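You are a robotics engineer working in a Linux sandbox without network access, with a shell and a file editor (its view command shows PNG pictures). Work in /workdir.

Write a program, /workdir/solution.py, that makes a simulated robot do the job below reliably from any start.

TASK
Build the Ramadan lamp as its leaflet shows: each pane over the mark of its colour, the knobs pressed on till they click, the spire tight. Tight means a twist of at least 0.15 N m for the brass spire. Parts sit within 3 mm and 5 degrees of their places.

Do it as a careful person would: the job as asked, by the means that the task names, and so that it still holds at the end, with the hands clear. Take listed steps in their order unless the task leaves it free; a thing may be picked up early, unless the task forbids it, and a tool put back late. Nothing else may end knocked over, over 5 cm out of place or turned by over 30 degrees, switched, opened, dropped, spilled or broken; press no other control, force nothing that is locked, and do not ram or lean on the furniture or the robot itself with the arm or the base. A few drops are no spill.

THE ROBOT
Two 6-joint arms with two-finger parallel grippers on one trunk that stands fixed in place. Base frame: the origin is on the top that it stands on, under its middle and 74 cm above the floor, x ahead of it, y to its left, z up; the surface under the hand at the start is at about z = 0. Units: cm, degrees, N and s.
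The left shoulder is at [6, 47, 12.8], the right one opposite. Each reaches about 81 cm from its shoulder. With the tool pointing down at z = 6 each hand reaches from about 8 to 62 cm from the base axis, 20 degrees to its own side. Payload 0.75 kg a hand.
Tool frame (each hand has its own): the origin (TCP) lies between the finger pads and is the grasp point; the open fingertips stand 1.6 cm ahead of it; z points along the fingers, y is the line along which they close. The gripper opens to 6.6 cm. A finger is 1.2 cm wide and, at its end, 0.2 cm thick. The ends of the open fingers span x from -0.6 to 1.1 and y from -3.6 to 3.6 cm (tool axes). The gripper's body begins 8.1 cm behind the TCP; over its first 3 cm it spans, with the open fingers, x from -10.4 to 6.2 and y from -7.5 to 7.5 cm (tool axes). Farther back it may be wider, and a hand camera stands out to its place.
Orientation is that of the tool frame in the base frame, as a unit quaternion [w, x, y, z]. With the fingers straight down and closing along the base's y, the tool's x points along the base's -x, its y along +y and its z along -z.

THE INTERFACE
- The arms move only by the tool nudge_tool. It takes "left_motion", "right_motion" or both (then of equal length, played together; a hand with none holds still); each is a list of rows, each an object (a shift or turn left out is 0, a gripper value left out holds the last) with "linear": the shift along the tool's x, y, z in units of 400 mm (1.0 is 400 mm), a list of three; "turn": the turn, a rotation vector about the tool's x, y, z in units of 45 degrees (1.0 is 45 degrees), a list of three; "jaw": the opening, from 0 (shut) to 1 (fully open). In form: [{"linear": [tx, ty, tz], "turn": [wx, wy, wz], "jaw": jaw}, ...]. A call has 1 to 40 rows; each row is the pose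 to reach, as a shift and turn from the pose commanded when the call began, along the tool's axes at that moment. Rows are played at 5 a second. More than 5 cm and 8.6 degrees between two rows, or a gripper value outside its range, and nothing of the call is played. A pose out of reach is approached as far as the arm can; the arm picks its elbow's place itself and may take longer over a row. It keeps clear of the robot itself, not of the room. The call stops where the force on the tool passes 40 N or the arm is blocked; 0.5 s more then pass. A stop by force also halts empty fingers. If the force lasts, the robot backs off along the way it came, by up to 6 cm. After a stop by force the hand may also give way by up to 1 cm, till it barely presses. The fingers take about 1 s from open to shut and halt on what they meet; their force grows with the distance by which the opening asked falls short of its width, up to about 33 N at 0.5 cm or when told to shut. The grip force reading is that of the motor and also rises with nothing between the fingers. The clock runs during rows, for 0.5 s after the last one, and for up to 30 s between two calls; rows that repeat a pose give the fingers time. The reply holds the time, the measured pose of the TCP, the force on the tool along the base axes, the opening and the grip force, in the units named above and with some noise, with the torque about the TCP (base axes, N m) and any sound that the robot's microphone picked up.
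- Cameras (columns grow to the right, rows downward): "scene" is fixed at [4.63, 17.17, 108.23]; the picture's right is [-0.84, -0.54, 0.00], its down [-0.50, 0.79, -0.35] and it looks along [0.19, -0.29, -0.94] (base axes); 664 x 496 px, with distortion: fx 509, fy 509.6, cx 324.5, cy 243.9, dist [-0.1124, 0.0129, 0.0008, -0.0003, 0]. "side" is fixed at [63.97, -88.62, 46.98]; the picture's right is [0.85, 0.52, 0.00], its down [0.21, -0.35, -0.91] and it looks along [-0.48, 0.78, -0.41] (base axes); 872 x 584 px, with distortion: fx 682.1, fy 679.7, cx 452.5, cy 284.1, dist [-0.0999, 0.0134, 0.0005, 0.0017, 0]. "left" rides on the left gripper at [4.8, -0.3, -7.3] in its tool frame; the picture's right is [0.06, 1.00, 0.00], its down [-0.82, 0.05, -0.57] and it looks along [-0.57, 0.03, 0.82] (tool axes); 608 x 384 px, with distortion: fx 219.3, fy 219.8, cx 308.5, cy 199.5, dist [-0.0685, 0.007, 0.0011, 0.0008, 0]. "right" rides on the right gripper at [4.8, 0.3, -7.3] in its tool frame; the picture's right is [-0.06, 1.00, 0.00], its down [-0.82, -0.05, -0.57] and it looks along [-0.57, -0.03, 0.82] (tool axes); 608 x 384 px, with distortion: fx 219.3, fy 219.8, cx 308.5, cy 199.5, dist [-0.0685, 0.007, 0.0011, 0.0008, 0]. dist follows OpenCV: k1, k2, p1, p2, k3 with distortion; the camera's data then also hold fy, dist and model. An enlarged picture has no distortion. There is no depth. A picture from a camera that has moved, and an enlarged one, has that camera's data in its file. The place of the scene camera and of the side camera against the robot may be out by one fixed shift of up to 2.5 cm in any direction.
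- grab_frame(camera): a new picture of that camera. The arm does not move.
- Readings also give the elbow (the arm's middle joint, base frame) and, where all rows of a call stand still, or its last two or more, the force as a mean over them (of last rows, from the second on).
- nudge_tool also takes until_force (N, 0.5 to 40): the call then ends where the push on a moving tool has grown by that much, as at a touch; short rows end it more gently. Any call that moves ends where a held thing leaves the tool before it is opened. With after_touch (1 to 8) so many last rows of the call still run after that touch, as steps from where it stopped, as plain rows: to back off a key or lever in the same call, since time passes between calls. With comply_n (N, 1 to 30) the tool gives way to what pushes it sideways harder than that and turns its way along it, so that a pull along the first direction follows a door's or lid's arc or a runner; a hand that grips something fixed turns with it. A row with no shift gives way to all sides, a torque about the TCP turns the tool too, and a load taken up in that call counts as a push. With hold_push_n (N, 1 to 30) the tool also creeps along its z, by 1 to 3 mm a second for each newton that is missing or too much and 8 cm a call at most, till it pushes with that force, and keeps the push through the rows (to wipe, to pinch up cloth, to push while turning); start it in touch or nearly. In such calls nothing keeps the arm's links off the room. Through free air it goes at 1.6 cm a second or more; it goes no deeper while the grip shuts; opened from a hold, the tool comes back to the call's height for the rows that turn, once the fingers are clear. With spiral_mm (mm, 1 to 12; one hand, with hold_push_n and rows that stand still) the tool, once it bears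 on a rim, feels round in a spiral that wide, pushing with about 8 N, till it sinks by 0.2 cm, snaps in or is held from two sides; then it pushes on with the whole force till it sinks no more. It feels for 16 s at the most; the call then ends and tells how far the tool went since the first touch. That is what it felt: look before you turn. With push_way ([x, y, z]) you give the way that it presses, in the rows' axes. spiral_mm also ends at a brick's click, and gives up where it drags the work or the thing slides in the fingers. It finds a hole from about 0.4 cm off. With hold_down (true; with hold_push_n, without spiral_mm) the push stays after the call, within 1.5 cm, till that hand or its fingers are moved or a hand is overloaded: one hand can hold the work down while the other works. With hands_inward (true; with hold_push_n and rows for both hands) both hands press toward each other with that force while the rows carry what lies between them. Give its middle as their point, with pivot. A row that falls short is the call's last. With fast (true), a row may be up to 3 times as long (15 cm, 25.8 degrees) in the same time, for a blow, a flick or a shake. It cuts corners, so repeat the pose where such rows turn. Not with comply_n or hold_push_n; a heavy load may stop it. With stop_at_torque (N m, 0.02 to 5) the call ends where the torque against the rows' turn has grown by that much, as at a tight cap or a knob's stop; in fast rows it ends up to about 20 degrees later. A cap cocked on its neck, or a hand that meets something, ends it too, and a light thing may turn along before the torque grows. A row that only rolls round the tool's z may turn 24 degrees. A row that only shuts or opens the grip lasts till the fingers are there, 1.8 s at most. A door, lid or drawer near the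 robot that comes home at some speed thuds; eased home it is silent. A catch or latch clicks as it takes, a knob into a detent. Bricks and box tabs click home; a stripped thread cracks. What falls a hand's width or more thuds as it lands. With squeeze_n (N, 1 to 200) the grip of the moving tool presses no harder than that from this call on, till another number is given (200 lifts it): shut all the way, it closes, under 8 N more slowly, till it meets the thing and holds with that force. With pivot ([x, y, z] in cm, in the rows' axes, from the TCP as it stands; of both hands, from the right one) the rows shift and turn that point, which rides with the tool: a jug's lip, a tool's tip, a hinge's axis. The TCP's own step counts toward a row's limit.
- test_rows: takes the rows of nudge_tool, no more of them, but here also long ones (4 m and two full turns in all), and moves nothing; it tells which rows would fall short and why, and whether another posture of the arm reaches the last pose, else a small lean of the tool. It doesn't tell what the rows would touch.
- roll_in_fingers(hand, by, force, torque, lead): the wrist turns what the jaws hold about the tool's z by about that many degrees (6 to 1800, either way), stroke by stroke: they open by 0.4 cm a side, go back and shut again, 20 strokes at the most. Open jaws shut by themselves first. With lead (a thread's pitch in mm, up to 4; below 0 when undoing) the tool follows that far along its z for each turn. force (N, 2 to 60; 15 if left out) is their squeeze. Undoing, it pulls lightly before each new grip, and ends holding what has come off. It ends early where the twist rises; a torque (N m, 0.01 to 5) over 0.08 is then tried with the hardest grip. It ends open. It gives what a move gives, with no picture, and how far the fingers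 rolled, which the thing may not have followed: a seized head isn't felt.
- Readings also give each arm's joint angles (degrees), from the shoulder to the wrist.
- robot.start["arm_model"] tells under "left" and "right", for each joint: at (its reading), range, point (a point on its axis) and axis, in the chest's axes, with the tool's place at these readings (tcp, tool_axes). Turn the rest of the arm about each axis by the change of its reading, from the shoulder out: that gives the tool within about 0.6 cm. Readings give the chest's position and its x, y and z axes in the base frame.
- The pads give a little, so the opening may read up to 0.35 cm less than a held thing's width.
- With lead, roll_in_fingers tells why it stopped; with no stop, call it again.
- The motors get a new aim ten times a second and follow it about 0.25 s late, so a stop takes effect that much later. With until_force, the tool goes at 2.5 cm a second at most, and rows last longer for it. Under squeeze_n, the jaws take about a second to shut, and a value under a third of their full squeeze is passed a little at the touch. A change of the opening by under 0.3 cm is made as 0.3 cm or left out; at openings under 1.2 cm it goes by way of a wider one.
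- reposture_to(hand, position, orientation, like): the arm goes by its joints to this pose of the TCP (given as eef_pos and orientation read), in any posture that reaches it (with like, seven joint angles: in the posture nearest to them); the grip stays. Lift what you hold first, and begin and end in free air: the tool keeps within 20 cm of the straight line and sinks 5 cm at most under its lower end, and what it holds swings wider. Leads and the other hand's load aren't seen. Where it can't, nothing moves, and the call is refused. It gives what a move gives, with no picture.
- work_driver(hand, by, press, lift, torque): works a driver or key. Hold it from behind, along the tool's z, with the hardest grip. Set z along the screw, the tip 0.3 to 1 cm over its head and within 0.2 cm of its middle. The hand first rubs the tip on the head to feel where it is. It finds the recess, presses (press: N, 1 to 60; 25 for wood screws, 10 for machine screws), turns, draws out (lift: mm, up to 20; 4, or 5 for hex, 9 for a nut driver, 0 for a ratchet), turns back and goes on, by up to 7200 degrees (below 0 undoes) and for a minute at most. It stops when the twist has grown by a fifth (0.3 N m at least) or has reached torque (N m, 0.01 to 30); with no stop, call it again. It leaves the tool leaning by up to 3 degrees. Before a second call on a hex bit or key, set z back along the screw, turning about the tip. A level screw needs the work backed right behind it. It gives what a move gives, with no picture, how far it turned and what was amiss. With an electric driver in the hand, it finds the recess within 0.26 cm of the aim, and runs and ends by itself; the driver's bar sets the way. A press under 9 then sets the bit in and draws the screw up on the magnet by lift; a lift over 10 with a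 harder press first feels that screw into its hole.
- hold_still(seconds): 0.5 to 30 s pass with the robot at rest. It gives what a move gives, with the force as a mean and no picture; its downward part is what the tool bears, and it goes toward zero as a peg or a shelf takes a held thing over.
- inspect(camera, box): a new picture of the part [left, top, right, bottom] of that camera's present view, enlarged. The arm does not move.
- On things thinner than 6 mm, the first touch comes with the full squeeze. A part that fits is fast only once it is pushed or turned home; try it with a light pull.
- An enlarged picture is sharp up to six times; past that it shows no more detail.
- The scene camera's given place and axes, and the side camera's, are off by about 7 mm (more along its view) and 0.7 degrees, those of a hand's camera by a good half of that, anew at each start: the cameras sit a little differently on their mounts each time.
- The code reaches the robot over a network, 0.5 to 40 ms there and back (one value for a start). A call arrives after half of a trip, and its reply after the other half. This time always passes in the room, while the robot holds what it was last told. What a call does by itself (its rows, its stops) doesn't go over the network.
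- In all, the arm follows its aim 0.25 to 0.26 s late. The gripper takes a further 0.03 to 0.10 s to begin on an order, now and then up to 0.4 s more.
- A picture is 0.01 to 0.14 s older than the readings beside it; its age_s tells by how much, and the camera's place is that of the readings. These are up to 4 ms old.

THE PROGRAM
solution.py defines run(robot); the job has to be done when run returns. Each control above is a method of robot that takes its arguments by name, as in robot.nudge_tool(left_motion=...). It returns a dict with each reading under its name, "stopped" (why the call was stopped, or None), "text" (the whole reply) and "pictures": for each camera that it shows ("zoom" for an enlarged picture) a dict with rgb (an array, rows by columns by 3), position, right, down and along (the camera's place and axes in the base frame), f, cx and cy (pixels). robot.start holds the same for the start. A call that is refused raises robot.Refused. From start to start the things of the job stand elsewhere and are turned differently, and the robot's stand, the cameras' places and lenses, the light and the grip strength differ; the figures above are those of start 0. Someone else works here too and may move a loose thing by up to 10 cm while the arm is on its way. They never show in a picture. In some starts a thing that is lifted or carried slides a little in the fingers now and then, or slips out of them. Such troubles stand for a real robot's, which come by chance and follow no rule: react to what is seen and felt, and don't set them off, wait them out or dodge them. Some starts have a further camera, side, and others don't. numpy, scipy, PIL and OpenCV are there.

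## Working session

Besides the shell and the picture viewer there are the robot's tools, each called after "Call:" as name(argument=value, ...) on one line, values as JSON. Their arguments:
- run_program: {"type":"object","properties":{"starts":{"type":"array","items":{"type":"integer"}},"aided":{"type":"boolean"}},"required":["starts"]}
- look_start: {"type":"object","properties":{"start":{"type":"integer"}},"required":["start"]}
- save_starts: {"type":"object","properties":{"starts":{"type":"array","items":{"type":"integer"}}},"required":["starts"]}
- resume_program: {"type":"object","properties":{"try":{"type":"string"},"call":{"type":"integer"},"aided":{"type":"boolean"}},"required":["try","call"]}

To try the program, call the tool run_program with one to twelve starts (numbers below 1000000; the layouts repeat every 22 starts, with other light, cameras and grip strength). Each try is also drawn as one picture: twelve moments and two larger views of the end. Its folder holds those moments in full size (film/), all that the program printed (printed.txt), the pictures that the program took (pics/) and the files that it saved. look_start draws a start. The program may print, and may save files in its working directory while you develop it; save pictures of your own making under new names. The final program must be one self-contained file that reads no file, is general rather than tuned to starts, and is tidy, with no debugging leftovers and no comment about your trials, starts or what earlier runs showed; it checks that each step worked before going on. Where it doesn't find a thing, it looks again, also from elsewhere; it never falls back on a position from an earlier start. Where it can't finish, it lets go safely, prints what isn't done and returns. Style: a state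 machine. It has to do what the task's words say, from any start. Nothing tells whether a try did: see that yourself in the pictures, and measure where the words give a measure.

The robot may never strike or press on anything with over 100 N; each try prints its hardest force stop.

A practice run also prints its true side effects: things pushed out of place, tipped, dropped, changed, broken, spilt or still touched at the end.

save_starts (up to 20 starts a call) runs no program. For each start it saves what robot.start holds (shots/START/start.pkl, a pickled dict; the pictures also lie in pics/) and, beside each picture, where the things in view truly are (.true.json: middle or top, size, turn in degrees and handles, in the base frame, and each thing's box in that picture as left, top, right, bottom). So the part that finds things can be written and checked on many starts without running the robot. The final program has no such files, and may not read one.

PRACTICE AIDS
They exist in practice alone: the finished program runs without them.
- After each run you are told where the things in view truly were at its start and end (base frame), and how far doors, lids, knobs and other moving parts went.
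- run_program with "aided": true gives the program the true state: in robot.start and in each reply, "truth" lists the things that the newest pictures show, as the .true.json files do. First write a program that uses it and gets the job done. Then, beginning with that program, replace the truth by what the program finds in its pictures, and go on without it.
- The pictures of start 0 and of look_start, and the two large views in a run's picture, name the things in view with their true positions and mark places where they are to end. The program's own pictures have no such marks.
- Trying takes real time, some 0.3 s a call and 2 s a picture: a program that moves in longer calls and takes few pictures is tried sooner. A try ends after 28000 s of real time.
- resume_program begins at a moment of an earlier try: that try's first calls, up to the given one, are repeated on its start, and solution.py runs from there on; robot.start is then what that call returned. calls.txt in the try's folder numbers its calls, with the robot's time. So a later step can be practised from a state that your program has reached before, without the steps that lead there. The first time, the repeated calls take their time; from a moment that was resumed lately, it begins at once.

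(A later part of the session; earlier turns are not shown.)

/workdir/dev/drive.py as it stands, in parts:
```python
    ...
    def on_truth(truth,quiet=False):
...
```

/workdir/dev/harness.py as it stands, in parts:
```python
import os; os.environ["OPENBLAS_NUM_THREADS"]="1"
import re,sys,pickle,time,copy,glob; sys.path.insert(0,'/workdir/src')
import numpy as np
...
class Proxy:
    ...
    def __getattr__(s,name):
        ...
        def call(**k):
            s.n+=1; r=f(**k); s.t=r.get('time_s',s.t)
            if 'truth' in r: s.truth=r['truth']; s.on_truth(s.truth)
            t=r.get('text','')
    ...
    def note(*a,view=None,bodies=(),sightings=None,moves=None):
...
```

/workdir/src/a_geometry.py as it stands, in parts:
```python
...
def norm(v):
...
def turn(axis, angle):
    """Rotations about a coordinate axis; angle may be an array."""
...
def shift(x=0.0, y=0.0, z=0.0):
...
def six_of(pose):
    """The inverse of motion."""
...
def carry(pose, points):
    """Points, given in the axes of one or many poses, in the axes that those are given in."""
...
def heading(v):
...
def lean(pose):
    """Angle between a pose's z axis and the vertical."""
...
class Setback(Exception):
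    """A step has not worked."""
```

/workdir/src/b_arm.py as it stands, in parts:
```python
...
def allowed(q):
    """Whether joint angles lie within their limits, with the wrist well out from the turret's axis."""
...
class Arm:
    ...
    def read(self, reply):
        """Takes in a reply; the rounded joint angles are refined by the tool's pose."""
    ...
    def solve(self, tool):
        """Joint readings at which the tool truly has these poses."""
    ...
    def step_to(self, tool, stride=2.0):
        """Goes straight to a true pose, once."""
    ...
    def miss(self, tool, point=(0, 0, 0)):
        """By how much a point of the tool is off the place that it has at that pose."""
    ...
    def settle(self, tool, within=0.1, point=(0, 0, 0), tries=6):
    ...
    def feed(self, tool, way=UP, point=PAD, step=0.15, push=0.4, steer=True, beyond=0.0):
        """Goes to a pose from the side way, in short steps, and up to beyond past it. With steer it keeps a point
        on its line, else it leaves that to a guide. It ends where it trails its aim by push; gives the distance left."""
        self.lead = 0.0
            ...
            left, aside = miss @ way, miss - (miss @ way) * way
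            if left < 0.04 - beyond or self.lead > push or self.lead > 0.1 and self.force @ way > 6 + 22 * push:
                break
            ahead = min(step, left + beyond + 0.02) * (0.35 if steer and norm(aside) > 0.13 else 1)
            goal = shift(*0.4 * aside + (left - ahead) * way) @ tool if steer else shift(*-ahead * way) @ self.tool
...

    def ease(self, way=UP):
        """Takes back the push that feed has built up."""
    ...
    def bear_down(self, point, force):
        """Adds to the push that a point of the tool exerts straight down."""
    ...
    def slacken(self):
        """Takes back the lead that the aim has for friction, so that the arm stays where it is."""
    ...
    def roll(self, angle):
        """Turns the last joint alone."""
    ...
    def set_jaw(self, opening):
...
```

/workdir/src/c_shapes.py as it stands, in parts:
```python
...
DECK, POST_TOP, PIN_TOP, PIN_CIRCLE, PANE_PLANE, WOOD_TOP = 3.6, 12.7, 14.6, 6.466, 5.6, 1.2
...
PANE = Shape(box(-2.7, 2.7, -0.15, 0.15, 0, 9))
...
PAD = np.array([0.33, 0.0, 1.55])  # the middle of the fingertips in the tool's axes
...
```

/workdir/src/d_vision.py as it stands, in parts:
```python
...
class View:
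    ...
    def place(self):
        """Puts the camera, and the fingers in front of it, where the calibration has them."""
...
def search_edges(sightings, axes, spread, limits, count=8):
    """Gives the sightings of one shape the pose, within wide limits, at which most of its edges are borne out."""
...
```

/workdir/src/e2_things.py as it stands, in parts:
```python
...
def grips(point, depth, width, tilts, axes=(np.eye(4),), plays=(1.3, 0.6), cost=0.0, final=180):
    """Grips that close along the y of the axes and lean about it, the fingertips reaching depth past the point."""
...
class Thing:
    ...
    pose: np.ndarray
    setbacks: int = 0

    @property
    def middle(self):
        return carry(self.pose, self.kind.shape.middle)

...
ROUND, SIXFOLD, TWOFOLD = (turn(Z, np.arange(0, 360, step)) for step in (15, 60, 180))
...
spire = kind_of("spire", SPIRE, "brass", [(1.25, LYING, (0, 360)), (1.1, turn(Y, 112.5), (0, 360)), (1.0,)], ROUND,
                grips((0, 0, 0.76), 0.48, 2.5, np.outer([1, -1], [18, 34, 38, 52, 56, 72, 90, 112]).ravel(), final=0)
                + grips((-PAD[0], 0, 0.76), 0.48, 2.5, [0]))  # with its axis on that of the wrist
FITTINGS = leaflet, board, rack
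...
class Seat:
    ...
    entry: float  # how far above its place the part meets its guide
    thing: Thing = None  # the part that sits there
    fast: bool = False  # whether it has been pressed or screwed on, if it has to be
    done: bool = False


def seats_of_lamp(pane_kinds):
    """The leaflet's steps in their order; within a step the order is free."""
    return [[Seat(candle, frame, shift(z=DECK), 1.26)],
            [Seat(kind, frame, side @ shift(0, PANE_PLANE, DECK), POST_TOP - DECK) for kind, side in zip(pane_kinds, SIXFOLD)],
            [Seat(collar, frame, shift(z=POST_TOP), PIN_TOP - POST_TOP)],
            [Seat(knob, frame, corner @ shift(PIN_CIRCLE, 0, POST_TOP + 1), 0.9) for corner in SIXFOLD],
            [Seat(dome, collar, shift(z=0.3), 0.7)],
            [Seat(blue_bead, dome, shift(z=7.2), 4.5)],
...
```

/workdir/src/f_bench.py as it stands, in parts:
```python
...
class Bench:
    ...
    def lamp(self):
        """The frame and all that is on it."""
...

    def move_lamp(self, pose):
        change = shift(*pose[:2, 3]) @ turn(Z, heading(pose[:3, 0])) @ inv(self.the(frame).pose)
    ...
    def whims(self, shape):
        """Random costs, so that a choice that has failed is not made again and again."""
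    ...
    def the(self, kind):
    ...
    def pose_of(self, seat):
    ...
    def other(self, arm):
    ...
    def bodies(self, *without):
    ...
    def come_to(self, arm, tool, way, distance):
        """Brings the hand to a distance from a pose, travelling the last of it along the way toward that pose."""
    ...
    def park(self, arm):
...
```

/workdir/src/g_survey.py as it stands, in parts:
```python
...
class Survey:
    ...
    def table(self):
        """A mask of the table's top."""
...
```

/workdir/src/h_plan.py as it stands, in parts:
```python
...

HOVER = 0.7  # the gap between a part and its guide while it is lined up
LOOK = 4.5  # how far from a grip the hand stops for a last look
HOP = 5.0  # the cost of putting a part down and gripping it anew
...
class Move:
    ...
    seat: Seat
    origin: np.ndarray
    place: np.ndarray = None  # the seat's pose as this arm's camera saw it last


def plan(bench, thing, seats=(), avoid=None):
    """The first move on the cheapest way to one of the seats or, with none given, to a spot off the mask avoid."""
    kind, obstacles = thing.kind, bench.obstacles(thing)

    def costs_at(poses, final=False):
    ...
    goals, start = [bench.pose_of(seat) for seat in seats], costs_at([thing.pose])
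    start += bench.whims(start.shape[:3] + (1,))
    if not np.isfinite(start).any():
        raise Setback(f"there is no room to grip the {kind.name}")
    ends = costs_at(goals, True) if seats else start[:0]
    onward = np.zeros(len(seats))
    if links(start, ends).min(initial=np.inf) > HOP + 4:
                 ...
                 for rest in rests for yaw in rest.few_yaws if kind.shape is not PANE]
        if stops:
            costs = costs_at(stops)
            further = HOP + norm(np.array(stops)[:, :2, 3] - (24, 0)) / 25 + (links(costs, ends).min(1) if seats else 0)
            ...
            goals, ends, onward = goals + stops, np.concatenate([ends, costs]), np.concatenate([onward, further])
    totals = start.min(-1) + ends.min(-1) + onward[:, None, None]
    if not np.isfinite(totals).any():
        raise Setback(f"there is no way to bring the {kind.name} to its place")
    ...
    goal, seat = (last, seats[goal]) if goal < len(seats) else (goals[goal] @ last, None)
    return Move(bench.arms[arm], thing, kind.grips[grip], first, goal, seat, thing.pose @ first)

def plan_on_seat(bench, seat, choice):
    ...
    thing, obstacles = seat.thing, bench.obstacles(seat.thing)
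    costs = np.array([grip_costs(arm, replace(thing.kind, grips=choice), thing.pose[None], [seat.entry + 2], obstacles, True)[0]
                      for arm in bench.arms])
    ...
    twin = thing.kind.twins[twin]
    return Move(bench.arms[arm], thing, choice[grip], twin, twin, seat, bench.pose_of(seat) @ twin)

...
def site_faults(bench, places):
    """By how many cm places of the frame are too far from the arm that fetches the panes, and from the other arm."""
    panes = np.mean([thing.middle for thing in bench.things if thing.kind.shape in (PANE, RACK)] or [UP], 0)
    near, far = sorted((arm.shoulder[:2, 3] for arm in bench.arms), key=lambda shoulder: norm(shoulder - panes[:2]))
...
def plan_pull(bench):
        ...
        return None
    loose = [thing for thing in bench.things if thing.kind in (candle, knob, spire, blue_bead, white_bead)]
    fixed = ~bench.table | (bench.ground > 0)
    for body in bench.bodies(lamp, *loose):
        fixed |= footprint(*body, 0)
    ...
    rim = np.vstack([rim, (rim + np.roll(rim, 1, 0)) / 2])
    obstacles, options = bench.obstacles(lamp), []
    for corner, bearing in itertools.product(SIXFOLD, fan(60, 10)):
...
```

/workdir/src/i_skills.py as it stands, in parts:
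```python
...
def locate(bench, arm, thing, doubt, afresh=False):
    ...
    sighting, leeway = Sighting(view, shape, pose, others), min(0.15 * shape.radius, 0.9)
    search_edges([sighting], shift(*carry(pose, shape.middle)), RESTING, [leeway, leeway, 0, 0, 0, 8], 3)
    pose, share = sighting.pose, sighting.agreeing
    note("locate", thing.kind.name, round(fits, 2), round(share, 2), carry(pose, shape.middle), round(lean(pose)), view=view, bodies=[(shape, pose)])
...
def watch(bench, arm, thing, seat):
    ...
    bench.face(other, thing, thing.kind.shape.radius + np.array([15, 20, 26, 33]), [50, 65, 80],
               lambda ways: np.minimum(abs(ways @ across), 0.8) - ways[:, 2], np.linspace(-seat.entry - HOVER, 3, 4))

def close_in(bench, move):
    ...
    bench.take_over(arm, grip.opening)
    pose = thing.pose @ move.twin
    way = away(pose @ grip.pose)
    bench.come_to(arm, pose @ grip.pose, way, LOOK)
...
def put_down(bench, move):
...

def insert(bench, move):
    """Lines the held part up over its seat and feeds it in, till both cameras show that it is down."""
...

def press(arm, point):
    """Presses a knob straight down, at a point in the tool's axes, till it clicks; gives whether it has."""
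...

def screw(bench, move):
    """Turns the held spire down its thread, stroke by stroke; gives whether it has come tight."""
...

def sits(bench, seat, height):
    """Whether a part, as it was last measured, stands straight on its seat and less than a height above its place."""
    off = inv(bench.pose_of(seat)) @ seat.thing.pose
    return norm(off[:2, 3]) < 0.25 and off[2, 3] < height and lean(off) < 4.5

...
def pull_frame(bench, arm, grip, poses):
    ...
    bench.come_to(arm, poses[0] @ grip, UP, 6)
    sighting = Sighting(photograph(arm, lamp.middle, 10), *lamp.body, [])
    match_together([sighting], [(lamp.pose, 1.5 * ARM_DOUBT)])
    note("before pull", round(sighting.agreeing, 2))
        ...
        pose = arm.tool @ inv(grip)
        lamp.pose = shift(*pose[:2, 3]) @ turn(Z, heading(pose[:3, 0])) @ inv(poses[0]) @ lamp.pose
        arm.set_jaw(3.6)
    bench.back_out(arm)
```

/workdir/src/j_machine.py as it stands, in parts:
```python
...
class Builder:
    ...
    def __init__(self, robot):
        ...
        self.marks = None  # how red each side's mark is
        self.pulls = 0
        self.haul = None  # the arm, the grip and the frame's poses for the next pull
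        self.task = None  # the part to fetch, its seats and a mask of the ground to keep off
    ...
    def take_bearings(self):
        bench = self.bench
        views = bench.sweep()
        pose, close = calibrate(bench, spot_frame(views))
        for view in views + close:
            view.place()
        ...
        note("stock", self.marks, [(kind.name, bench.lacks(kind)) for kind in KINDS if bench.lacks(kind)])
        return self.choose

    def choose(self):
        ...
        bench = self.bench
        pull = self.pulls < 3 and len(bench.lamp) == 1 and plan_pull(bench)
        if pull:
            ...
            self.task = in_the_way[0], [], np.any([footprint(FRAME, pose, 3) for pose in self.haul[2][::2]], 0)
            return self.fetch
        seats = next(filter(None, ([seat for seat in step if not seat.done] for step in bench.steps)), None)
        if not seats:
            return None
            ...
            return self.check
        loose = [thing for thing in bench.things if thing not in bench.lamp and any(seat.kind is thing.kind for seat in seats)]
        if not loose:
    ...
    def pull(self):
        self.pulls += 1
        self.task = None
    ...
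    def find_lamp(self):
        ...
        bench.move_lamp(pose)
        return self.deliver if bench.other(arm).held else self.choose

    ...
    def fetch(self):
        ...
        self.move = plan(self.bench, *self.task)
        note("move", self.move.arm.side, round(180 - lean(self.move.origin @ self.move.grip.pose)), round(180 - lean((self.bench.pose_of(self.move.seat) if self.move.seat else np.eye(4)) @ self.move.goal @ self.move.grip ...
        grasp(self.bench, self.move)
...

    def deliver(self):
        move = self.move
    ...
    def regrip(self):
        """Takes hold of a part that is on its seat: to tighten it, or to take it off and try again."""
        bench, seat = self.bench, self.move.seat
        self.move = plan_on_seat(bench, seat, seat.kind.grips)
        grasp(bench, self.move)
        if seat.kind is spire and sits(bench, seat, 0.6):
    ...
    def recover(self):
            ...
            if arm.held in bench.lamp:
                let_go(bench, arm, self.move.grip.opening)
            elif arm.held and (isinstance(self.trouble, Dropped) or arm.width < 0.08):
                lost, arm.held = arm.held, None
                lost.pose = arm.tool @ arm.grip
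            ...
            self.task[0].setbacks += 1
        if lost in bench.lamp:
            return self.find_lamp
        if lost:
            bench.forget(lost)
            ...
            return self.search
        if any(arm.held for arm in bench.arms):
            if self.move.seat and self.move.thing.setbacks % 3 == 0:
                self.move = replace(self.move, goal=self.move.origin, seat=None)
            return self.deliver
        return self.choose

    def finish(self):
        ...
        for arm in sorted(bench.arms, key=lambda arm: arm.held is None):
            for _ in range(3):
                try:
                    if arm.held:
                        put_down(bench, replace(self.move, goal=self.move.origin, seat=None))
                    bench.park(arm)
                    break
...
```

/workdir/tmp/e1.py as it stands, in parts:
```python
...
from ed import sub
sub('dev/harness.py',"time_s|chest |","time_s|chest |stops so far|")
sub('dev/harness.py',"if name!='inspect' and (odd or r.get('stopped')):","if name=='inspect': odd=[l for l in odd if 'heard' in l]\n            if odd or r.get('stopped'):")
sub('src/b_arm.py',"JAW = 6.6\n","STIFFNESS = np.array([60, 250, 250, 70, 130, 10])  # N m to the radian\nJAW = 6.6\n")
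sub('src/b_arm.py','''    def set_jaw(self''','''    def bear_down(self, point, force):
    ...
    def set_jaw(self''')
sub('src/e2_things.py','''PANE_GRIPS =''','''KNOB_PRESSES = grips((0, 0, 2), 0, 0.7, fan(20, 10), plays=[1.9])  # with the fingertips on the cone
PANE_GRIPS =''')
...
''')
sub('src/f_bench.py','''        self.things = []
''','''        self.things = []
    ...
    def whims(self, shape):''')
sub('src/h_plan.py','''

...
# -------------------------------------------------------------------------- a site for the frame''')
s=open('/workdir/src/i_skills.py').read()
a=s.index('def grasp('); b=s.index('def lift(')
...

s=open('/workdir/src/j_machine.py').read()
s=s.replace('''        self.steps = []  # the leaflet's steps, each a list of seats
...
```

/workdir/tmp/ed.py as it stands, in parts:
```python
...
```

```bash
cd /workdir; cat > tmp/e.py <<'E'
from ed import sub
sub('src/b_arm.py','''            if left < 0.04 - beyond or self.lead > push or self.lead > 0.1 and self.force @ way > 6 + 22 * push:
                break
''','''            if left < 0.04 - beyond or self.lead > np.interp(self.force @ way, [0, 6, 6 + 22 * push], [push + 0.9, push, 0.1]):
                break
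''')
sub('src/b_arm.py','''It ends where it trails its aim by push; gives the distance left."""''','''It ends where it meets something and trails its aim by about
        push; gives the distance left."""''')
p='src/e2_things.py'
sub(p,'''    setbacks: int = 0

    @property
    def middle''','''    setbacks: int = 0
    rest: np.ndarray = None  # its pose when it was last picked up

    @property
    def middle''')
sub(p,'''[18, 34, 38, 52, 56, 72, 90, 112]).ravel(), final=0)
                + grips((-PAD[0], 0, 0.76), 0.48, 2.5, [0]))  # with its axis on that of the wrist''','''[18, 34, 38, 52, 56, 72, 90, 112]).ravel(), final=-1)
                + grips((0, 0, 0.76), 0.35, 2.5, [0]))''')
sub(p,'''    thing: Thing = None  # the part that sits there''','''    clear: float = 0.0  # and how far above it things that stand beside its way
    thing: Thing = None  # the part that sits there''')
sub(p,'''    done: bool = False

''','''    done: bool = False

    @property
    def hover(self):
        """How far above its place the part is lined up."""
        return max(self.entry, self.clear) + 0.7

''')
sub(p,'POST_TOP - DECK) for kind, side in zip(pane_kinds, SIXFOLD)],','POST_TOP - DECK, PIN_TOP - DECK)\n             for kind, side in zip(pane_kinds, SIXFOLD)],')
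sub(p,'shift(z=0.3), 0.7)','shift(z=0.3), 0.7, 2.0)')
p='src/h_plan.py'
sub(p,'HOVER = 0.7  # the gap between a part and its guide while it is lined up\n','')
sub(p,'''    origin: np.ndarray
''','')
sub(p,'''def plan(bench, thing, seats=(), avoid=None):
    """The first move on the cheapest way to one of the seats or, with none given, to a spot off the mask avoid."""
    kind, obstacles = thing.kind, bench.obstacles(thing)
''','''def plan(bench, thing, seats=(), avoid=None, begun=None):
    """The first move on the cheapest way to one of the seats or, with none given, to a spot off the mask avoid.

    A move that is begun goes on in the grip that the fingers have now.
    """
    kind, obstacles = thing.kind, bench.obstacles(thing)
    if begun:
        kind = replace(kind, grips=[replace(begun.grip, pose=inv(begun.arm.grip)), *kind.grips])
''')
sub(p,'''    start += bench.whims(start.shape[:3] + (1,))
''','''    start += bench.whims(start.shape[:3] + (1,))
    if begun:
        start[:] = np.inf
        start[0, bench.arms.index(begun.arm), 0, 0] = 0
''')
sub(p,'''        if stops:
''','''        stops += [thing.rest] if begun and thing.rest is not None else []
        if stops:
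''')
sub(p,'''    totals = start.min(-1) + ends.min(-1) + onward[:, None, None]
''','''    ends += bench.whims(ends.shape)
    totals = start.min(-1) + ends.min(-1) + onward[:, None, None]
''')
sub(p,'first, goal, seat, thing.pose @ first)','first, goal, seat)')
sub(p,'twin, twin, seat, bench.pose_of(seat) @ twin)','twin, twin, seat)')
sub(p,'[seat.entry + 2], obstacles, True)[0]','[seat.hover + 1.3], obstacles, True)[0]')
p='src/i_skills.py'
sub(p,'''    search_edges([sighting], shift(*carry(pose, shape.middle)), RESTING, [leeway, leeway, 0, 0, 0, 8], 3)
''','''    if shape is not PANE:  # seen from above, its edges are too like those of the rack
        search_edges([sighting], shift(*carry(pose, shape.middle)), RESTING, [leeway, leeway, 0, 0, 0, 8], 3)
''')
sub(p,'np.linspace(-seat.entry - HOVER, 3, 4)','np.linspace(-seat.hover, 3, 4)')
sub(p,'''        pose = thing.pose
    return''','''        pose = thing.rest = thing.pose
    return''')
s=open('/workdir/'+p).read()
i,j=s.index('def insert('),s.index('def press(')
s=s[:i]+'''def feed_in(arm, seat, tool):
    """Lowers a part that is lined up into its guide and along that; gives how far it has stayed above its place."""
    foot = arm.grip[:3, 3]
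    left = arm.feed(shift(z=seat.entry + 0.1) @ tool, point=foot, push=0.6)
    note("over", arm.miss(tool, foot), arm.force)
    if left < 0.5 and seat.kind is spire:
        arm.feed(tool, point=foot, step=0.1, steer=False, push=0.35)
    elif left < 0.5 and arm.feed(shift(z=max(seat.entry - 0.6, 0)) @ tool, point=foot, steer=False, push=0.7) < 0.25:
        note("in", round(arm.lead, 2), arm.miss(tool, foot), arm.force)
        arm.feed(tool, point=foot, step=0.4, steer=False, push=0.6, beyond=0.4)
    note("home", round(arm.lead, 2), arm.miss(tool, foot), arm.force)
    arm.ease()
    return arm.miss(tool, foot)[2]


def insert(bench, move):
    """Lines the held part up over its seat and feeds it in, till both cameras show that it may be let go."""
    arm, thing, seat = move.arm, move.thing, move.seat
    arms, hover = [arm, bench.other(arm)], shift(z=seat.hover)
    goal = bench.pose_of(seat) @ move.goal
    bench.come_to(arm, goal @ inv(arm.grip), UP, max(seat.hover + 1.3, PIN_TOP + 1.5 - goal[2, 3]))
    arm.step_to(hover @ line_up(bench, move, [arm]), 1.0)
    thing.pose = arm.tool @ arm.grip
    watch(bench, arm, thing, seat)
    near_enough = 0.85 if seat.kind is spire else max(0.4, seat.entry / 4) + 0.05 * (seat.kind is knob)
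    fed = False
    for attempt in range(8):
        tool = line_up(bench, move, arms)
        off = inv(move.place) @ arm.tool @ arm.grip
        note("off", six_of(inv(move.goal) @ off))
        if fed and off[2, 3] < near_enough and norm(off[:2, 3]) < 0.45:
            return
        rise = seat.hover - carry(off, thing.kind.shape.corners)[:, 2].min()
        if rise > 0.3:
            arm.step_to(shift(z=rise) @ arm.tool, 0.6)
        if attempt == 7 or not allowed(arm.solve(np.array([tool, hover @ tool]))).all():
            break
        arm.step_to(hover @ tool, 0.6)
        fed = lean(off) < 4 and feed_in(arm, seat, tool) < near_enough + 0.1
    raise Setback(f"the {thing.kind.name} does not go in")


'''+s[j:]
i,j=s.index('def screw('),s.index('def sits(')
s=s[:i]+'''def twist(arm, axis, end):
    """Turns the held spire about its rod till the last joint is at an angle; gives whether it is tight before that."""
    torques, ceiling = [0] * 5, (arm.tool @ arm.grip)[2, 3]
    while abs(end - arm.q[5]) > 7:
        pose = arm.tool @ arm.grip
        yaw = heading(pose[:3, 0]) - np.clip(end - arm.q[5], -13, 13)
        arm.step_to(shift(*axis, min(pose[2, 3], ceiling)) @ turn(Z, yaw) @ inv(arm.grip))
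        torques.append(abs(arm.torque[2]))
        note("twist", "%.2f" % torques[-1], (arm.tool @ arm.grip)[:3, 3] - (*axis, 24), arm.width, round(arm.force[2]))
        if end > 0 and (torques[-1] > TIGHT + 0.12 and torques[-2] > TIGHT or min(torques[-5:]) > TIGHT + 0.05):
            return True
    return False


def screw(bench, move):
    """Turns the held spire down its thread, stroke by stroke; gives whether it has come tight."""
    arm, axis = move.arm, move.place[:2, 3]
    bench.park(bench.other(arm))
    first, last = roll_range(bench, arm)
    arm.bear_down(PAD, 4)
    twist(arm, axis, min(arm.q[5], max(first, last - 240)))
    height = min((arm.tool @ arm.grip - move.place)[2, 3], 0.5)
    for _ in range(14):
        if twist(arm, axis, last):
            note("tight")
            return True
        height = max(0, height - PITCH * (last - first) / 360)
        arm.set_jaw(4.8)
        arm.roll(first - arm.q[5])
        arm.grip = inv(move.grip.pose)
        arm.settle(shift(*axis, move.place[2, 3] + height) @ turn(Z, heading((arm.tool @ arm.grip)[:3, 0])) @ move.grip.pose, 0.08, PAD)
        arm.slacken()
        arm.set_jaw(0)
        if abs(arm.width - move.grip.width) > 0.45:
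            raise Setback("the fingers have not got the spire")
        arm.bear_down(PAD, 3)
    return False


'''+s[j:]
s=s.replace('''    return norm(off[:2, 3]) < 0.25 and''','''    aside = off[1:2, 3] if seat.kind.shape is PANE else off[:2, 3]  # a pane's side edges are hidden in the grooves
    return norm(aside) < 0.25 and''')
open('/workdir/'+p,'w').write(s)
p='src/j_machine.py'
sub(p,'round(180 - lean(self.move.origin @ self.move.grip.pose))','round(180 - lean(self.move.thing.pose @ self.move.twin @ self.move.grip.pose))')
sub(p,'''        if any(arm.held for arm in bench.arms):
            if self.move.seat and self.move.thing.setbacks % 3 == 0:
                self.move = replace(self.move, goal=self.move.origin, seat=None)
            return self.deliver
        return self.choose
''','''        return self.choose
''')
sub(p,'''        bench = self.bench
        pull = self''','''        bench = self.bench
        if any(arm.held for arm in bench.arms):
            return self.reconsider
        pull = self''')
sub(p,'return self.deliver if bench.other(arm).held else self.choose','return self.choose')
sub(p,'''    def deliver(self):''','''    def reconsider(self):
        """Finds a new goal for a part that is in the fingers after a setback; now and then that is the table."""
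        thing, seats, avoid = self.task
        self.move = plan(self.bench, thing, seats if thing.setbacks % 3 else [], avoid, self.move)
        note("move on", self.move.seat is not None)
        return self.deliver

    def deliver(self):''')
sub(p,'''        bench, seat = self.bench, self.move.seat
        if not look_at''','''        bench, seat = self.bench, self.move.seat
        self.task = seat.thing, [seat], None
        if not look_at''')
sub(p,'''                let_go(bench, arm, self.move.grip.opening)
''','''                let_go(bench, arm, self.move.grip.opening)
                self.move.thing.pose = bench.pose_of(self.move.seat)
''')
sub(p,'''            for _ in range(3):
                try:
                    if arm.held:
                        put_down(bench, replace(self.move, goal=self.move.origin, seat=None))
''','''            for attempt in range(4):
                try:
                    if arm.held:
                        put_down(bench, replace(self.move, goal=arm.held.rest) if attempt > 1 and arm.held.rest is not None
                                 else plan(bench, arm.held, begun=self.move))
''')
sub('dev/harness.py',"s.on_truth(s.truth)","name=='inspect' and s.on_truth(s.truth)")
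E
cd tmp; python e.py; cd ..; grep -n "HOVER\|origin" src/*.py
```

```text
(no output)
```

```bash
cd /workdir; cat > tmp/e.py <<'E'
from ed import sub
p='src/i_skills.py'
sub(p,'max(0.4, seat.entry / 4) + 0.05 * (seat.kind is knob)','max(0.45, seat.entry / 4)')
sub(p,'''    torques, ceiling = [0] * 5, (arm.tool @ arm.grip)[2, 3]
''','''    torques, ceiling, forward = [0] * 5, (arm.tool @ arm.grip)[2, 3], end > arm.q[5]
''')
sub(p,'if end > 0 and (','if forward and (')
sub(p,'''        lamp.pose = shift(*pose[:2, 3]) @ turn(Z, heading(pose[:3, 0])) @ inv(poses[0]) @ lamp.pose
''','''        bench.move_lamp(shift(*pose[:2, 3]) @ turn(Z, heading(pose[:3, 0])) @ inv(poses[0]) @ lamp.pose)
''')
sub(p,'*lamp.body, [])\n    match_together','*lamp.body, bench.bodies(lamp))\n    match_together')
p='src/h_plan.py'
sub(p,'''    loose = [thing for thing in bench.things if thing.kind in (candle, knob, spire, blue_bead, white_bead)]''','''    loose = [thing for thing in bench.loose if thing.kind in (candle, knob, spire, blue_bead, white_bead)]''')
sub(p,'bench.bodies(lamp, *loose)','bench.bodies(*bench.lamp, *loose)')
sub(p,'bench.obstacles(lamp), []','bench.obstacles(*bench.lamp), []')
sub(p,'for thing in bench.things if thing.kind.shape in (PANE, RACK)]','for thing in bench.loose if thing.kind.shape in (PANE, RACK)]')
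sub('src/f_bench.py','''    def move_lamp(''','''    @property
    def loose(self):
        return [thing for thing in self.things if thing not in self.lamp]

    def move_lamp(''')
p='src/j_machine.py'
sub(p,'        self.pulls = 0\n','        self.pulls = 3  # how often the frame may yet be pulled\n')
sub(p,'pull = self.pulls < 3 and len(bench.lamp) == 1 and plan_pull(bench)','pull = self.pulls and bench.the(collar, bench.lamp) is None and plan_pull(bench)')
sub(p,'''            return self.fetch
        seats = next''','''            return self.fetch
        self.pulls = 0
        seats = next''')
sub(p,'self.pulls += 1','self.pulls -= 1')
sub(p,'''        if lost in bench.lamp:
''','''        if lost in bench.lamp:
            self.pulls = 2
''')
sub(p,'loose = [thing for thing in bench.things if thing not in bench.lamp and any(','loose = [thing for thing in bench.loose if any(')
sub(p,'bench.the(collar, bench.lamp) is None','all(thing.kind is not collar for thing in bench.lamp)')
E
cd tmp; python e.py; cd ..; python -c "
import sys; sys.path.insert(0,'dev'); from drive import *"; free -m
```

```text
               total        used        free      shared  buff/cache   available
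Mem:            3984         377        3538          13         301        3606
Swap:              0           0           0
```

Call:
run_program(starts=[0,1,2,4,5,6,7,8], aided=true)

```text
start 0: the program ran to its end; ended at 2510 s after 2251 calls; force stops 0; side effects: none; picture: runs/039_start0/film.png
truly, at the start (base frame, cm): six-sided frame middle [29.8, 0.2, 7.3], turned -79.0 degrees; battery candle middle [42.9, 3.2, 4.3], turned 54.0 degrees; red pane middle [37.0, 36.1, 5.7], turned -6.0 degrees; green pane middle [35.6, 23.6, 5.7], turned -6.0 degrees; red pane middle [36.6, 32.0, 5.7], turned -6.0 degrees; green pane middle [35.2, 19.4, 5.7], turned -6.0 degrees; red pane middle [36.1, 27.8, 5.7], turned -6.0 degrees; green pane middle [34.7, 15.3, 5.7], turned -6.0 degrees; six-sided collar middle [42.2, -23.7, 1.7], turned -95.0 degrees; brass dome middle [38.5, -50.7, 5.9], turned 92.0 degrees; large blue bead middle [23.2, 35.8, 1.1], turned -105.0 degrees; small white bead middle [18.8, 19.7, 0.8], turned 31.0 degrees; corner knob middle [11.9, -35.8, 0.6], turned 147.0 degrees; corner knob middle [17.6, 4.9, 0.6], turned -168.0 degrees; corner knob middle [10.7, -19.2, 0.6], turned -5.0 degrees; corner knob middle [32.1, -12.6, 0.6], turned -102.0 degrees
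truly, at the end (base frame, cm): six-sided frame middle [22.9, 6.1, 7.3], turned -104.0 degrees; battery candle middle [22.9, 6.1, 7.9], turned 25.0 degrees; red pane middle [26.8, 10.1, 8.1], turned -44.0 degrees; green pane middle [21.3, 11.5, 8.1], turned 16.0 degrees; red pane middle [17.4, 7.6, 8.1], turned -104.0 degrees; green pane middle [28.4, 4.8, 8.1], turned -104.0 degrees; red pane middle [24.5, 0.7, 8.1], turned -164.0 degrees; green pane middle [19.0, 2.1, 8.1], turned -44.0 degrees; six-sided collar middle [22.9, 6.1, 13.2], turned -105.0 degrees; brass dome middle [22.9, 6.1, 18.9], turned -166.0 degrees; large blue bead middle [22.9, 6.2, 21.3], turned -135.0 degrees; small white bead middle [22.9, 6.2, 23.2], turned 159.0 degrees; corner knob middle [27.5, 1.6, 14.9], turned -79.0 degrees; corner knob middle [24.5, 12.4, 14.9], turned 62.0 degrees; corner knob middle [18.3, 10.7, 14.9], turned 33.0 degrees; corner knob middle [29.1, 7.9, 14.9], turned -28.0 degrees
The lamp is built.

start 1: the program ran to its end; ended at 1865 s after 1677 calls; force stops 0; side effects: none; picture: runs/039_start1/film.png
truly, at the start (base frame, cm): six-sided frame middle [32.7, -1.4, 7.3], turned -89.0 degrees; battery candle middle [41.2, 12.9, 4.3], turned 76.0 degrees; red pane middle [32.1, 32.9, 5.7], turned -3.0 degrees; green pane middle [31.4, 20.4, 5.7], turned -3.0 degrees; red pane middle [31.9, 28.7, 5.7], turned -3.0 degrees; green pane middle [31.1, 16.2, 5.7], turned -3.0 degrees; red pane middle [31.6, 24.5, 5.7], turned -3.0 degrees; green pane middle [30.8, 12.0, 5.7], turned -3.0 degrees; six-sided collar middle [40.9, -22.3, 1.7], turned -89.0 degrees; brass dome middle [45.0, -42.1, 5.9], turned -14.0 degrees; large blue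 bead middle [40.4, 20.1, 1.1], turned 45.0 degrees; small white bead middle [22.6, 10.6, 0.8], turned 36.0 degrees; corner knob middle [9.4, 3.6, 0.6], turned 158.0 degrees; corner knob middle [18.7, -4.0, 0.6], turned -118.0 degrees; corner knob middle [29.2, -13.2, 1.9], turned -73.0 degrees; corner knob middle [47.1, 4.3, 0.6], turned 125.0 degrees
truly, at the end (base frame, cm): six-sided frame middle [19.5, 3.8, 7.3], turned -86.0 degrees; battery candle middle [19.5, 3.7, 7.9], turned 45.0 degrees; red pane middle [13.9, 3.3, 8.1], turned -86.0 degrees; green pane middle [17.0, -1.3, 8.1], turned -26.0 degrees; red pane middle [21.9, 8.8, 8.1], turned -26.0 degrees; green pane middle [16.3, 8.4, 8.1], turned -146.0 degrees; red pane middle [22.6, -0.8, 8.1], turned 34.0 degrees; green pane middle [25.0, 4.2, 8.1], turned -87.0 degrees; six-sided collar middle [19.5, 3.8, 13.2], turned -26.0 degrees; brass dome middle [45.0, -42.1, 5.9], turned -14.0 degrees; large blue bead middle [40.4, 20.1, 1.1], turned 45.0 degrees; small white bead middle [18.0, 26.1, 0.8], turned -27.0 degrees; corner knob middle [9.4, 3.6, 0.6], turned 158.0 degrees; corner knob middle [25.3, 0.9, 15.1], turned -37.0 degrees; corner knob middle [24.8, 7.4, 14.9], turned -58.0 degrees; corner knob middle [13.7, 6.6, 14.9], turned 29.0 degrees
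Not done: knob, dome, blue bead, white bead, spire (there is no room to grip the knob).

start 2: the program ran to its end; ended at 2762 s after 2646 calls; force stops 0; side effects: none; picture: runs/039_start2/film.png
truly, at the start (base frame, cm): six-sided frame middle [38.5, -11.6, 7.3], turned 1.0 degrees; battery candle middle [30.7, 26.2, 4.3], turned -163.0 degrees; red pane middle [47.5, 26.8, 5.7], turned -20.0 degrees; green pane middle [43.1, 15.0, 5.7], turned -20.0 degrees; red pane middle [46.0, 22.9, 5.7], turned -20.0 degrees; green pane middle [41.6, 11.0, 5.7], turned -20.0 degrees; red pane middle [44.6, 18.9, 5.7], turned -20.0 degrees; green pane middle [40.2, 7.1, 5.7], turned -20.0 degrees; six-sided collar middle [40.4, -32.5, 1.7], turned -98.0 degrees; brass dome middle [41.6, -55.7, 5.9], turned 108.0 degrees; large blue bead middle [32.4, 16.5, 1.1], turned -90.0 degrees; small white bead middle [16.5, 14.5, 0.8], turned -141.0 degrees; corner knob middle [11.6, -22.3, 0.6], turned 73.0 degrees; corner knob middle [22.9, 1.1, 0.6], turned -19.0 degrees; corner knob middle [25.5, -17.1, 0.6], turned 114.0 degrees; corner knob middle [18.7, -11.8, 0.6], turned -11.0 degrees
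truly, at the end (base frame, cm): six-sided frame middle [20.3, 4.3, 7.3], turned 26.0 degrees; battery candle middle [20.4, 4.3, 7.9], turned 160.0 degrees; red pane middle [23.5, 8.9, 8.1], turned -34.0 degrees; green pane middle [17.8, 9.3, 8.1], turned -154.0 degrees; red pane middle [22.8, -0.6, 8.1], turned 26.0 degrees; green pane middle [17.2, -0.4, 8.1], turned -34.0 degrees; red pane middle [14.7, 4.7, 8.1], turned -94.0 degrees; green pane middle [26.0, 3.9, 8.1], turned -94.0 degrees; six-sided collar middle [20.3, 4.3, 13.2], turned -94.0 degrees; brass dome middle [20.3, 4.3, 18.9], turned -156.0 degrees; large blue bead middle [20.4, 4.3, 21.3], turned -159.0 degrees; small white bead middle [20.4, 4.3, 23.2], turned 168.0 degrees; corner knob middle [14.5, 1.5, 14.9], turned -19.0 degrees; corner knob middle [15.0, 7.9, 14.9], turned 107.0 degrees; corner knob middle [19.9, -2.1, 14.9], turned -30.0 degrees; corner knob middle [20.8, 10.8, 14.9], turned 46.0 degrees
The lamp is built.

start 4: the program ran to its end; ended at 2105 s after 1876 calls; force stops 0; side effects: none; picture: runs/039_start4/film.png
truly, at the start (base frame, cm): six-sided frame middle [16.7, -1.5, 7.3], turned 91.0 degrees; battery candle middle [36.0, 3.4, 4.3], turned -79.0 degrees; red pane middle [29.5, 39.3, 5.7], turned 0.0 degrees; green pane middle [29.5, 26.7, 5.7], turned 0.0 degrees; red pane middle [29.5, 35.1, 5.7], turned 0.0 degrees; green pane middle [29.4, 22.5, 5.7], turned 0.0 degrees; red pane middle [29.5, 30.9, 5.7], turned 0.0 degrees; green pane middle [29.4, 18.3, 5.7], turned 0.0 degrees; six-sided collar middle [36.5, -19.5, 1.7], turned -85.0 degrees; brass dome middle [30.8, -37.1, 5.9], turned -179.0 degrees; large blue bead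 middle [23.6, 10.9, 1.1], turned -1.0 degrees; small white bead middle [20.3, 48.5, 0.8], turned 144.0 degrees; corner knob middle [28.3, 5.7, 0.6], turned 29.0 degrees; corner knob middle [12.3, -31.7, 0.6], turned -119.0 degrees; corner knob middle [31.6, -2.1, 0.6], turned 93.0 degrees; corner knob middle [6.0, -9.0, 0.6], turned 154.0 degrees
truly, at the end (base frame, cm): six-sided frame middle [16.1, 3.6, 7.3], turned 89.0 degrees; battery candle middle [16.0, 3.6, 7.9], turned -105.0 degrees; red pane middle [21.7, 3.6, 8.1], turned -91.0 degrees; green pane middle [10.5, 3.6, 8.1], turned -91.0 degrees; red pane middle [13.2, -1.2, 8.1], turned -30.0 degrees; green pane middle [18.8, -1.2, 8.1], turned 29.0 degrees; red pane middle [13.3, 8.5, 8.1], turned -151.0 degrees; green pane middle [19.0, 8.5, 8.1], turned -31.0 degrees; six-sided collar middle [16.1, 3.7, 13.2], turned -91.0 degrees; brass dome middle [30.8, -37.1, 5.9], turned -179.0 degrees; large blue bead middle [23.6, 10.9, 1.1], turned -1.0 degrees; small white bead middle [20.3, 48.5, 0.8], turned 144.0 degrees; corner knob middle [21.7, 6.8, 14.9], turned -5.0 degrees; corner knob middle [12.3, -31.7, 0.6], turned -119.0 degrees; corner knob middle [16.0, -2.8, 14.9], turned -41.0 degrees; corner knob middle [10.4, 0.5, 14.9], turned -27.0 degrees
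Not done: knob, dome, blue bead, white bead, spire (the right arm was stopped: out of reach).

start 5: the program ran to its end; ended at 1659 s after 1502 calls; force stops 1, the hardest at 40 N; side effects: none; picture: runs/039_start5/film.png
truly, at the start (base frame, cm): six-sided frame middle [27.4, 10.0, 7.3], turned 2.0 degrees; battery candle middle [26.8, 25.5, 4.3], turned -31.0 degrees; red pane middle [44.6, 47.1, 5.7], turned -12.0 degrees; green pane middle [41.8, 34.8, 5.7], turned -12.0 degrees; red pane middle [43.7, 43.0, 5.7], turned -12.0 degrees; green pane middle [40.9, 30.7, 5.7], turned -12.0 degrees; red pane middle [42.7, 38.9, 5.7], turned -12.0 degrees; green pane middle [40.0, 26.6, 5.7], turned -12.0 degrees; six-sided collar middle [38.3, -8.7, 1.7], turned -82.0 degrees; brass dome middle [45.8, -31.6, 5.9], turned -75.0 degrees; large blue bead middle [41.2, 13.8, 1.1], turned -19.0 degrees; small white bead middle [38.9, 54.7, 0.8], turned -160.0 degrees; corner knob middle [8.7, 1.5, 0.6], turned -173.0 degrees; corner knob middle [40.4, 18.7, 0.6], turned -136.0 degrees; corner knob middle [28.1, -23.3, 0.6], turned 49.0 degrees; corner knob middle [11.4, -23.3, 0.6], turned 121.0 degrees
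truly, at the end (base frame, cm): six-sided frame middle [26.1, 8.0, 7.3], turned 12.0 degrees; battery candle middle [26.1, 8.0, 7.9], turned -48.0 degrees; red pane middle [30.3, 11.8, 8.1], turned -48.0 degrees; green pane middle [22.0, 4.3, 8.1], turned -48.0 degrees; red pane middle [20.8, 9.7, 8.1], turned -108.0 degrees; green pane middle [31.4, 6.3, 8.1], turned -108.0 degrees; red pane middle [27.3, 2.6, 8.1], turned 12.0 degrees; green pane middle [24.9, 13.5, 8.1], turned 12.0 degrees; six-sided collar middle [26.1, 8.0, 13.2], turned -108.0 degrees; brass dome middle [45.8, -31.6, 5.9], turned -75.0 degrees; large blue bead middle [41.2, 13.8, 1.1], turned -19.0 degrees; small white bead middle [38.9, 54.7, 0.8], turned -160.0 degrees; corner knob middle [8.7, 1.5, 0.6], turned -173.0 degrees; corner knob middle [28.1, 14.2, 14.9], turned 75.0 degrees; corner knob middle [19.8, 6.7, 14.9], turned -28.0 degrees; corner knob middle [32.4, 9.4, 14.9], turned -36.0 degrees
Not done: knob, dome, blue bead, white bead, spire (there is no room to grip the knob).

start 6: the program ran to its end; ended at 2196 s after 1949 calls; force stops 0; side effects: none; picture: runs/039_start6/film.png
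truly, at the start (base frame, cm): six-sided frame middle [30.4, -2.9, 7.3], turned 174.0 degrees; battery candle middle [13.1, 6.8, 4.3], turned -98.0 degrees; red pane middle [32.6, 34.1, 5.7], turned 0.0 degrees; green pane middle [32.7, 21.5, 5.7], turned 0.0 degrees; red pane middle [32.6, 29.9, 5.7], turned 0.0 degrees; green pane middle [32.7, 17.3, 5.7], turned 0.0 degrees; red pane middle [32.7, 25.7, 5.7], turned 0.0 degrees; green pane middle [32.8, 13.1, 5.7], turned 0.0 degrees; six-sided collar middle [36.2, -30.9, 1.7], turned -101.0 degrees; brass dome middle [29.7, -55.7, 5.9], turned -113.0 degrees; large blue bead middle [16.6, -1.7, 1.1], turned 1.0 degrees; small white bead middle [17.1, -10.4, 0.8], turned 86.0 degrees; corner knob middle [39.9, -16.4, 0.6], turned 7.0 degrees; corner knob middle [12.5, -6.6, 0.6], turned 121.0 degrees; corner knob middle [21.5, -15.4, 0.6], turned -165.0 degrees; corner knob middle [-2.2, -27.9, 0.6], turned 54.0 degrees
truly, at the end (base frame, cm): six-sided frame middle [18.1, 4.1, 7.3], turned 141.0 degrees; battery candle middle [18.1, 4.1, 7.9], turned -91.0 degrees; red pane middle [12.6, 5.0, 8.1], turned -98.0 degrees; green pane middle [14.6, -0.3, 8.1], turned -38.0 degrees; red pane middle [21.6, 8.4, 8.1], turned -38.0 degrees; green pane middle [16.0, 9.3, 8.1], turned -159.0 degrees; red pane middle [20.1, -1.0, 8.1], turned 21.0 degrees; green pane middle [23.6, 3.3, 8.1], turned -99.0 degrees; six-sided collar middle [18.1, 4.1, 13.2], turned -99.0 degrees; brass dome middle [29.7, -55.7, 5.9], turned -113.0 degrees; large blue bead middle [7.6, -16.5, 1.1], turned -36.0 degrees; small white bead middle [17.1, -10.4, 0.8], turned 86.0 degrees; corner knob middle [17.1, -2.3, 14.9], turned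 4.0 degrees; corner knob middle [24.1, 6.5, 14.9], turned 49.0 degrees; corner knob middle [23.2, 0.1, 14.9], turned -8.0 degrees; corner knob middle [12.1, 1.8, 14.9], turned -21.0 degrees
Not done: knob, dome, blue bead, white bead, spire (the knob is not where it was).

start 7: the program ran to its end; ended at 2232 s after 2037 calls; force stops 3, the hardest at 44 N; side effects: fan knob is still touched; picture: runs/039_start7/film.png
truly, at the start (base frame, cm): six-sided frame middle [31.4, 8.2, 7.3], turned -91.0 degrees; battery candle middle [13.7, 13.4, 4.3], turned -160.0 degrees; red pane middle [33.1, 44.7, 5.7], turned 12.0 degrees; green pane middle [35.9, 32.3, 5.7], turned 12.0 degrees; red pane middle [34.0, 40.6, 5.7], turned 12.0 degrees; green pane middle [36.8, 28.2, 5.7], turned 12.0 degrees; red pane middle [34.9, 36.4, 5.7], turned 12.0 degrees; green pane middle [37.7, 24.1, 5.7], turned 12.0 degrees; six-sided collar middle [40.1, -10.4, 1.7], turned -91.0 degrees; brass dome middle [42.7, -28.2, 5.9], turned 87.0 degrees; large blue bead middle [46.5, 19.7, 1.1], turned -2.0 degrees; small white bead middle [57.9, 41.9, 0.8], turned -6.0 degrees; corner knob middle [49.1, 4.2, 0.6], turned -89.0 degrees; corner knob middle [15.7, -35.2, 0.6], turned -130.0 degrees; corner knob middle [28.4, -36.8, 0.6], turned -67.0 degrees; corner knob middle [19.0, -13.2, 0.6], turned 72.0 degrees
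truly, at the end (base frame, cm): six-sided frame middle [20.1, 14.5, 7.3], turned -109.0 degrees; battery candle middle [20.2, 14.5, 7.9], turned -173.0 degrees; red pane middle [21.2, 9.0, 8.1], turned -169.0 degrees; green pane middle [25.4, 12.7, 8.1], turned -109.0 degrees; red pane middle [14.8, 16.4, 8.1], turned -109.0 degrees; green pane middle [15.9, 10.9, 8.1], turned -49.0 degrees; red pane middle [24.4, 18.2, 8.1], turned -49.0 degrees; green pane middle [19.1, 20.0, 8.1], turned 11.0 degrees; six-sided collar middle [20.2, 14.5, 13.2], turned -109.0 degrees; brass dome middle [42.7, -28.2, 5.9], turned 87.0 degrees; large blue bead middle [46.5, 19.7, 1.1], turned -2.0 degrees; small white bead middle [57.9, 41.9, 0.8], turned -6.0 degrees; corner knob middle [25.8, 41.9, 28.1], turned -48.0 degrees; corner knob middle [15.7, -35.2, 0.6], turned -130.0 degrees; corner knob middle [26.5, 15.7, 14.9], turned -89.0 degrees; corner knob middle [13.3, 2.2, 0.6], turned -146.0 degrees
Not done: knob, knob, knob, knob, dome, blue bead, white bead, spire (no free way for the arm).

start 8: the program ran to its end; ended at 2452 s after 2190 calls; force stops 0; side effects: none; picture: runs/039_start8/film.png
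truly, at the start (base frame, cm): six-sided frame middle [33.4, -1.4, 7.3], turned -88.0 degrees; battery candle middle [10.6, -9.9, 4.3], turned -73.0 degrees; red pane middle [34.0, 40.8, 5.7], turned 9.0 degrees; green pane middle [35.9, 28.4, 5.7], turned 9.0 degrees; red pane middle [34.6, 36.7, 5.7], turned 9.0 degrees; green pane middle [36.5, 24.2, 5.7], turned 9.0 degrees; red pane middle [35.2, 32.5, 5.7], turned 9.0 degrees; green pane middle [37.1, 20.1, 5.7], turned 9.0 degrees; six-sided collar middle [41.0, -24.1, 1.7], turned -95.0 degrees; brass dome middle [31.4, -51.7, 5.9], turned 165.0 degrees; large blue bead middle [47.1, 11.9, 1.1], turned -169.0 degrees; small white bead middle [49.2, 33.7, 0.8], turned 72.0 degrees; corner knob middle [38.3, 14.7, 0.6], turned 176.0 degrees; corner knob middle [17.0, -3.7, 0.6], turned -55.0 degrees; corner knob middle [47.7, -1.4, 0.6], turned 142.0 degrees; corner knob middle [29.1, -27.2, 0.6], turned 16.0 degrees
truly, at the end (base frame, cm): six-sided frame middle [20.5, 4.9, 7.3], turned -96.0 degrees; battery candle middle [20.5, 5.0, 7.9], turned -47.0 degrees; red pane middle [14.9, 5.5, 8.1], turned -96.0 degrees; green pane middle [18.3, 10.0, 8.1], turned -156.0 degrees; red pane middle [23.8, 9.5, 8.1], turned -35.0 degrees; green pane middle [17.3, 0.3, 8.1], turned -35.0 degrees; red pane middle [22.8, -0.2, 8.1], turned 24.0 degrees; green pane middle [26.1, 4.3, 8.1], turned -95.0 degrees; six-sided collar middle [20.5, 4.9, 13.2], turned -96.0 degrees; brass dome middle [20.5, 4.9, 18.9], turned -98.0 degrees; large blue bead middle [20.5, 5.0, 21.3], turned -94.0 degrees; small white bead middle [20.5, 4.9, 23.2], turned 13.0 degrees; corner knob middle [26.4, 7.6, 14.9], turned 42.0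 degrees; corner knob middle [14.6, 2.3, 14.9], turned -5.0 degrees; corner knob middle [19.8, -1.5, 14.9], turned 22.0 degrees; corner knob middle [15.3, 8.7, 15.1], turned 85.0 degrees
The lamp is built.
```

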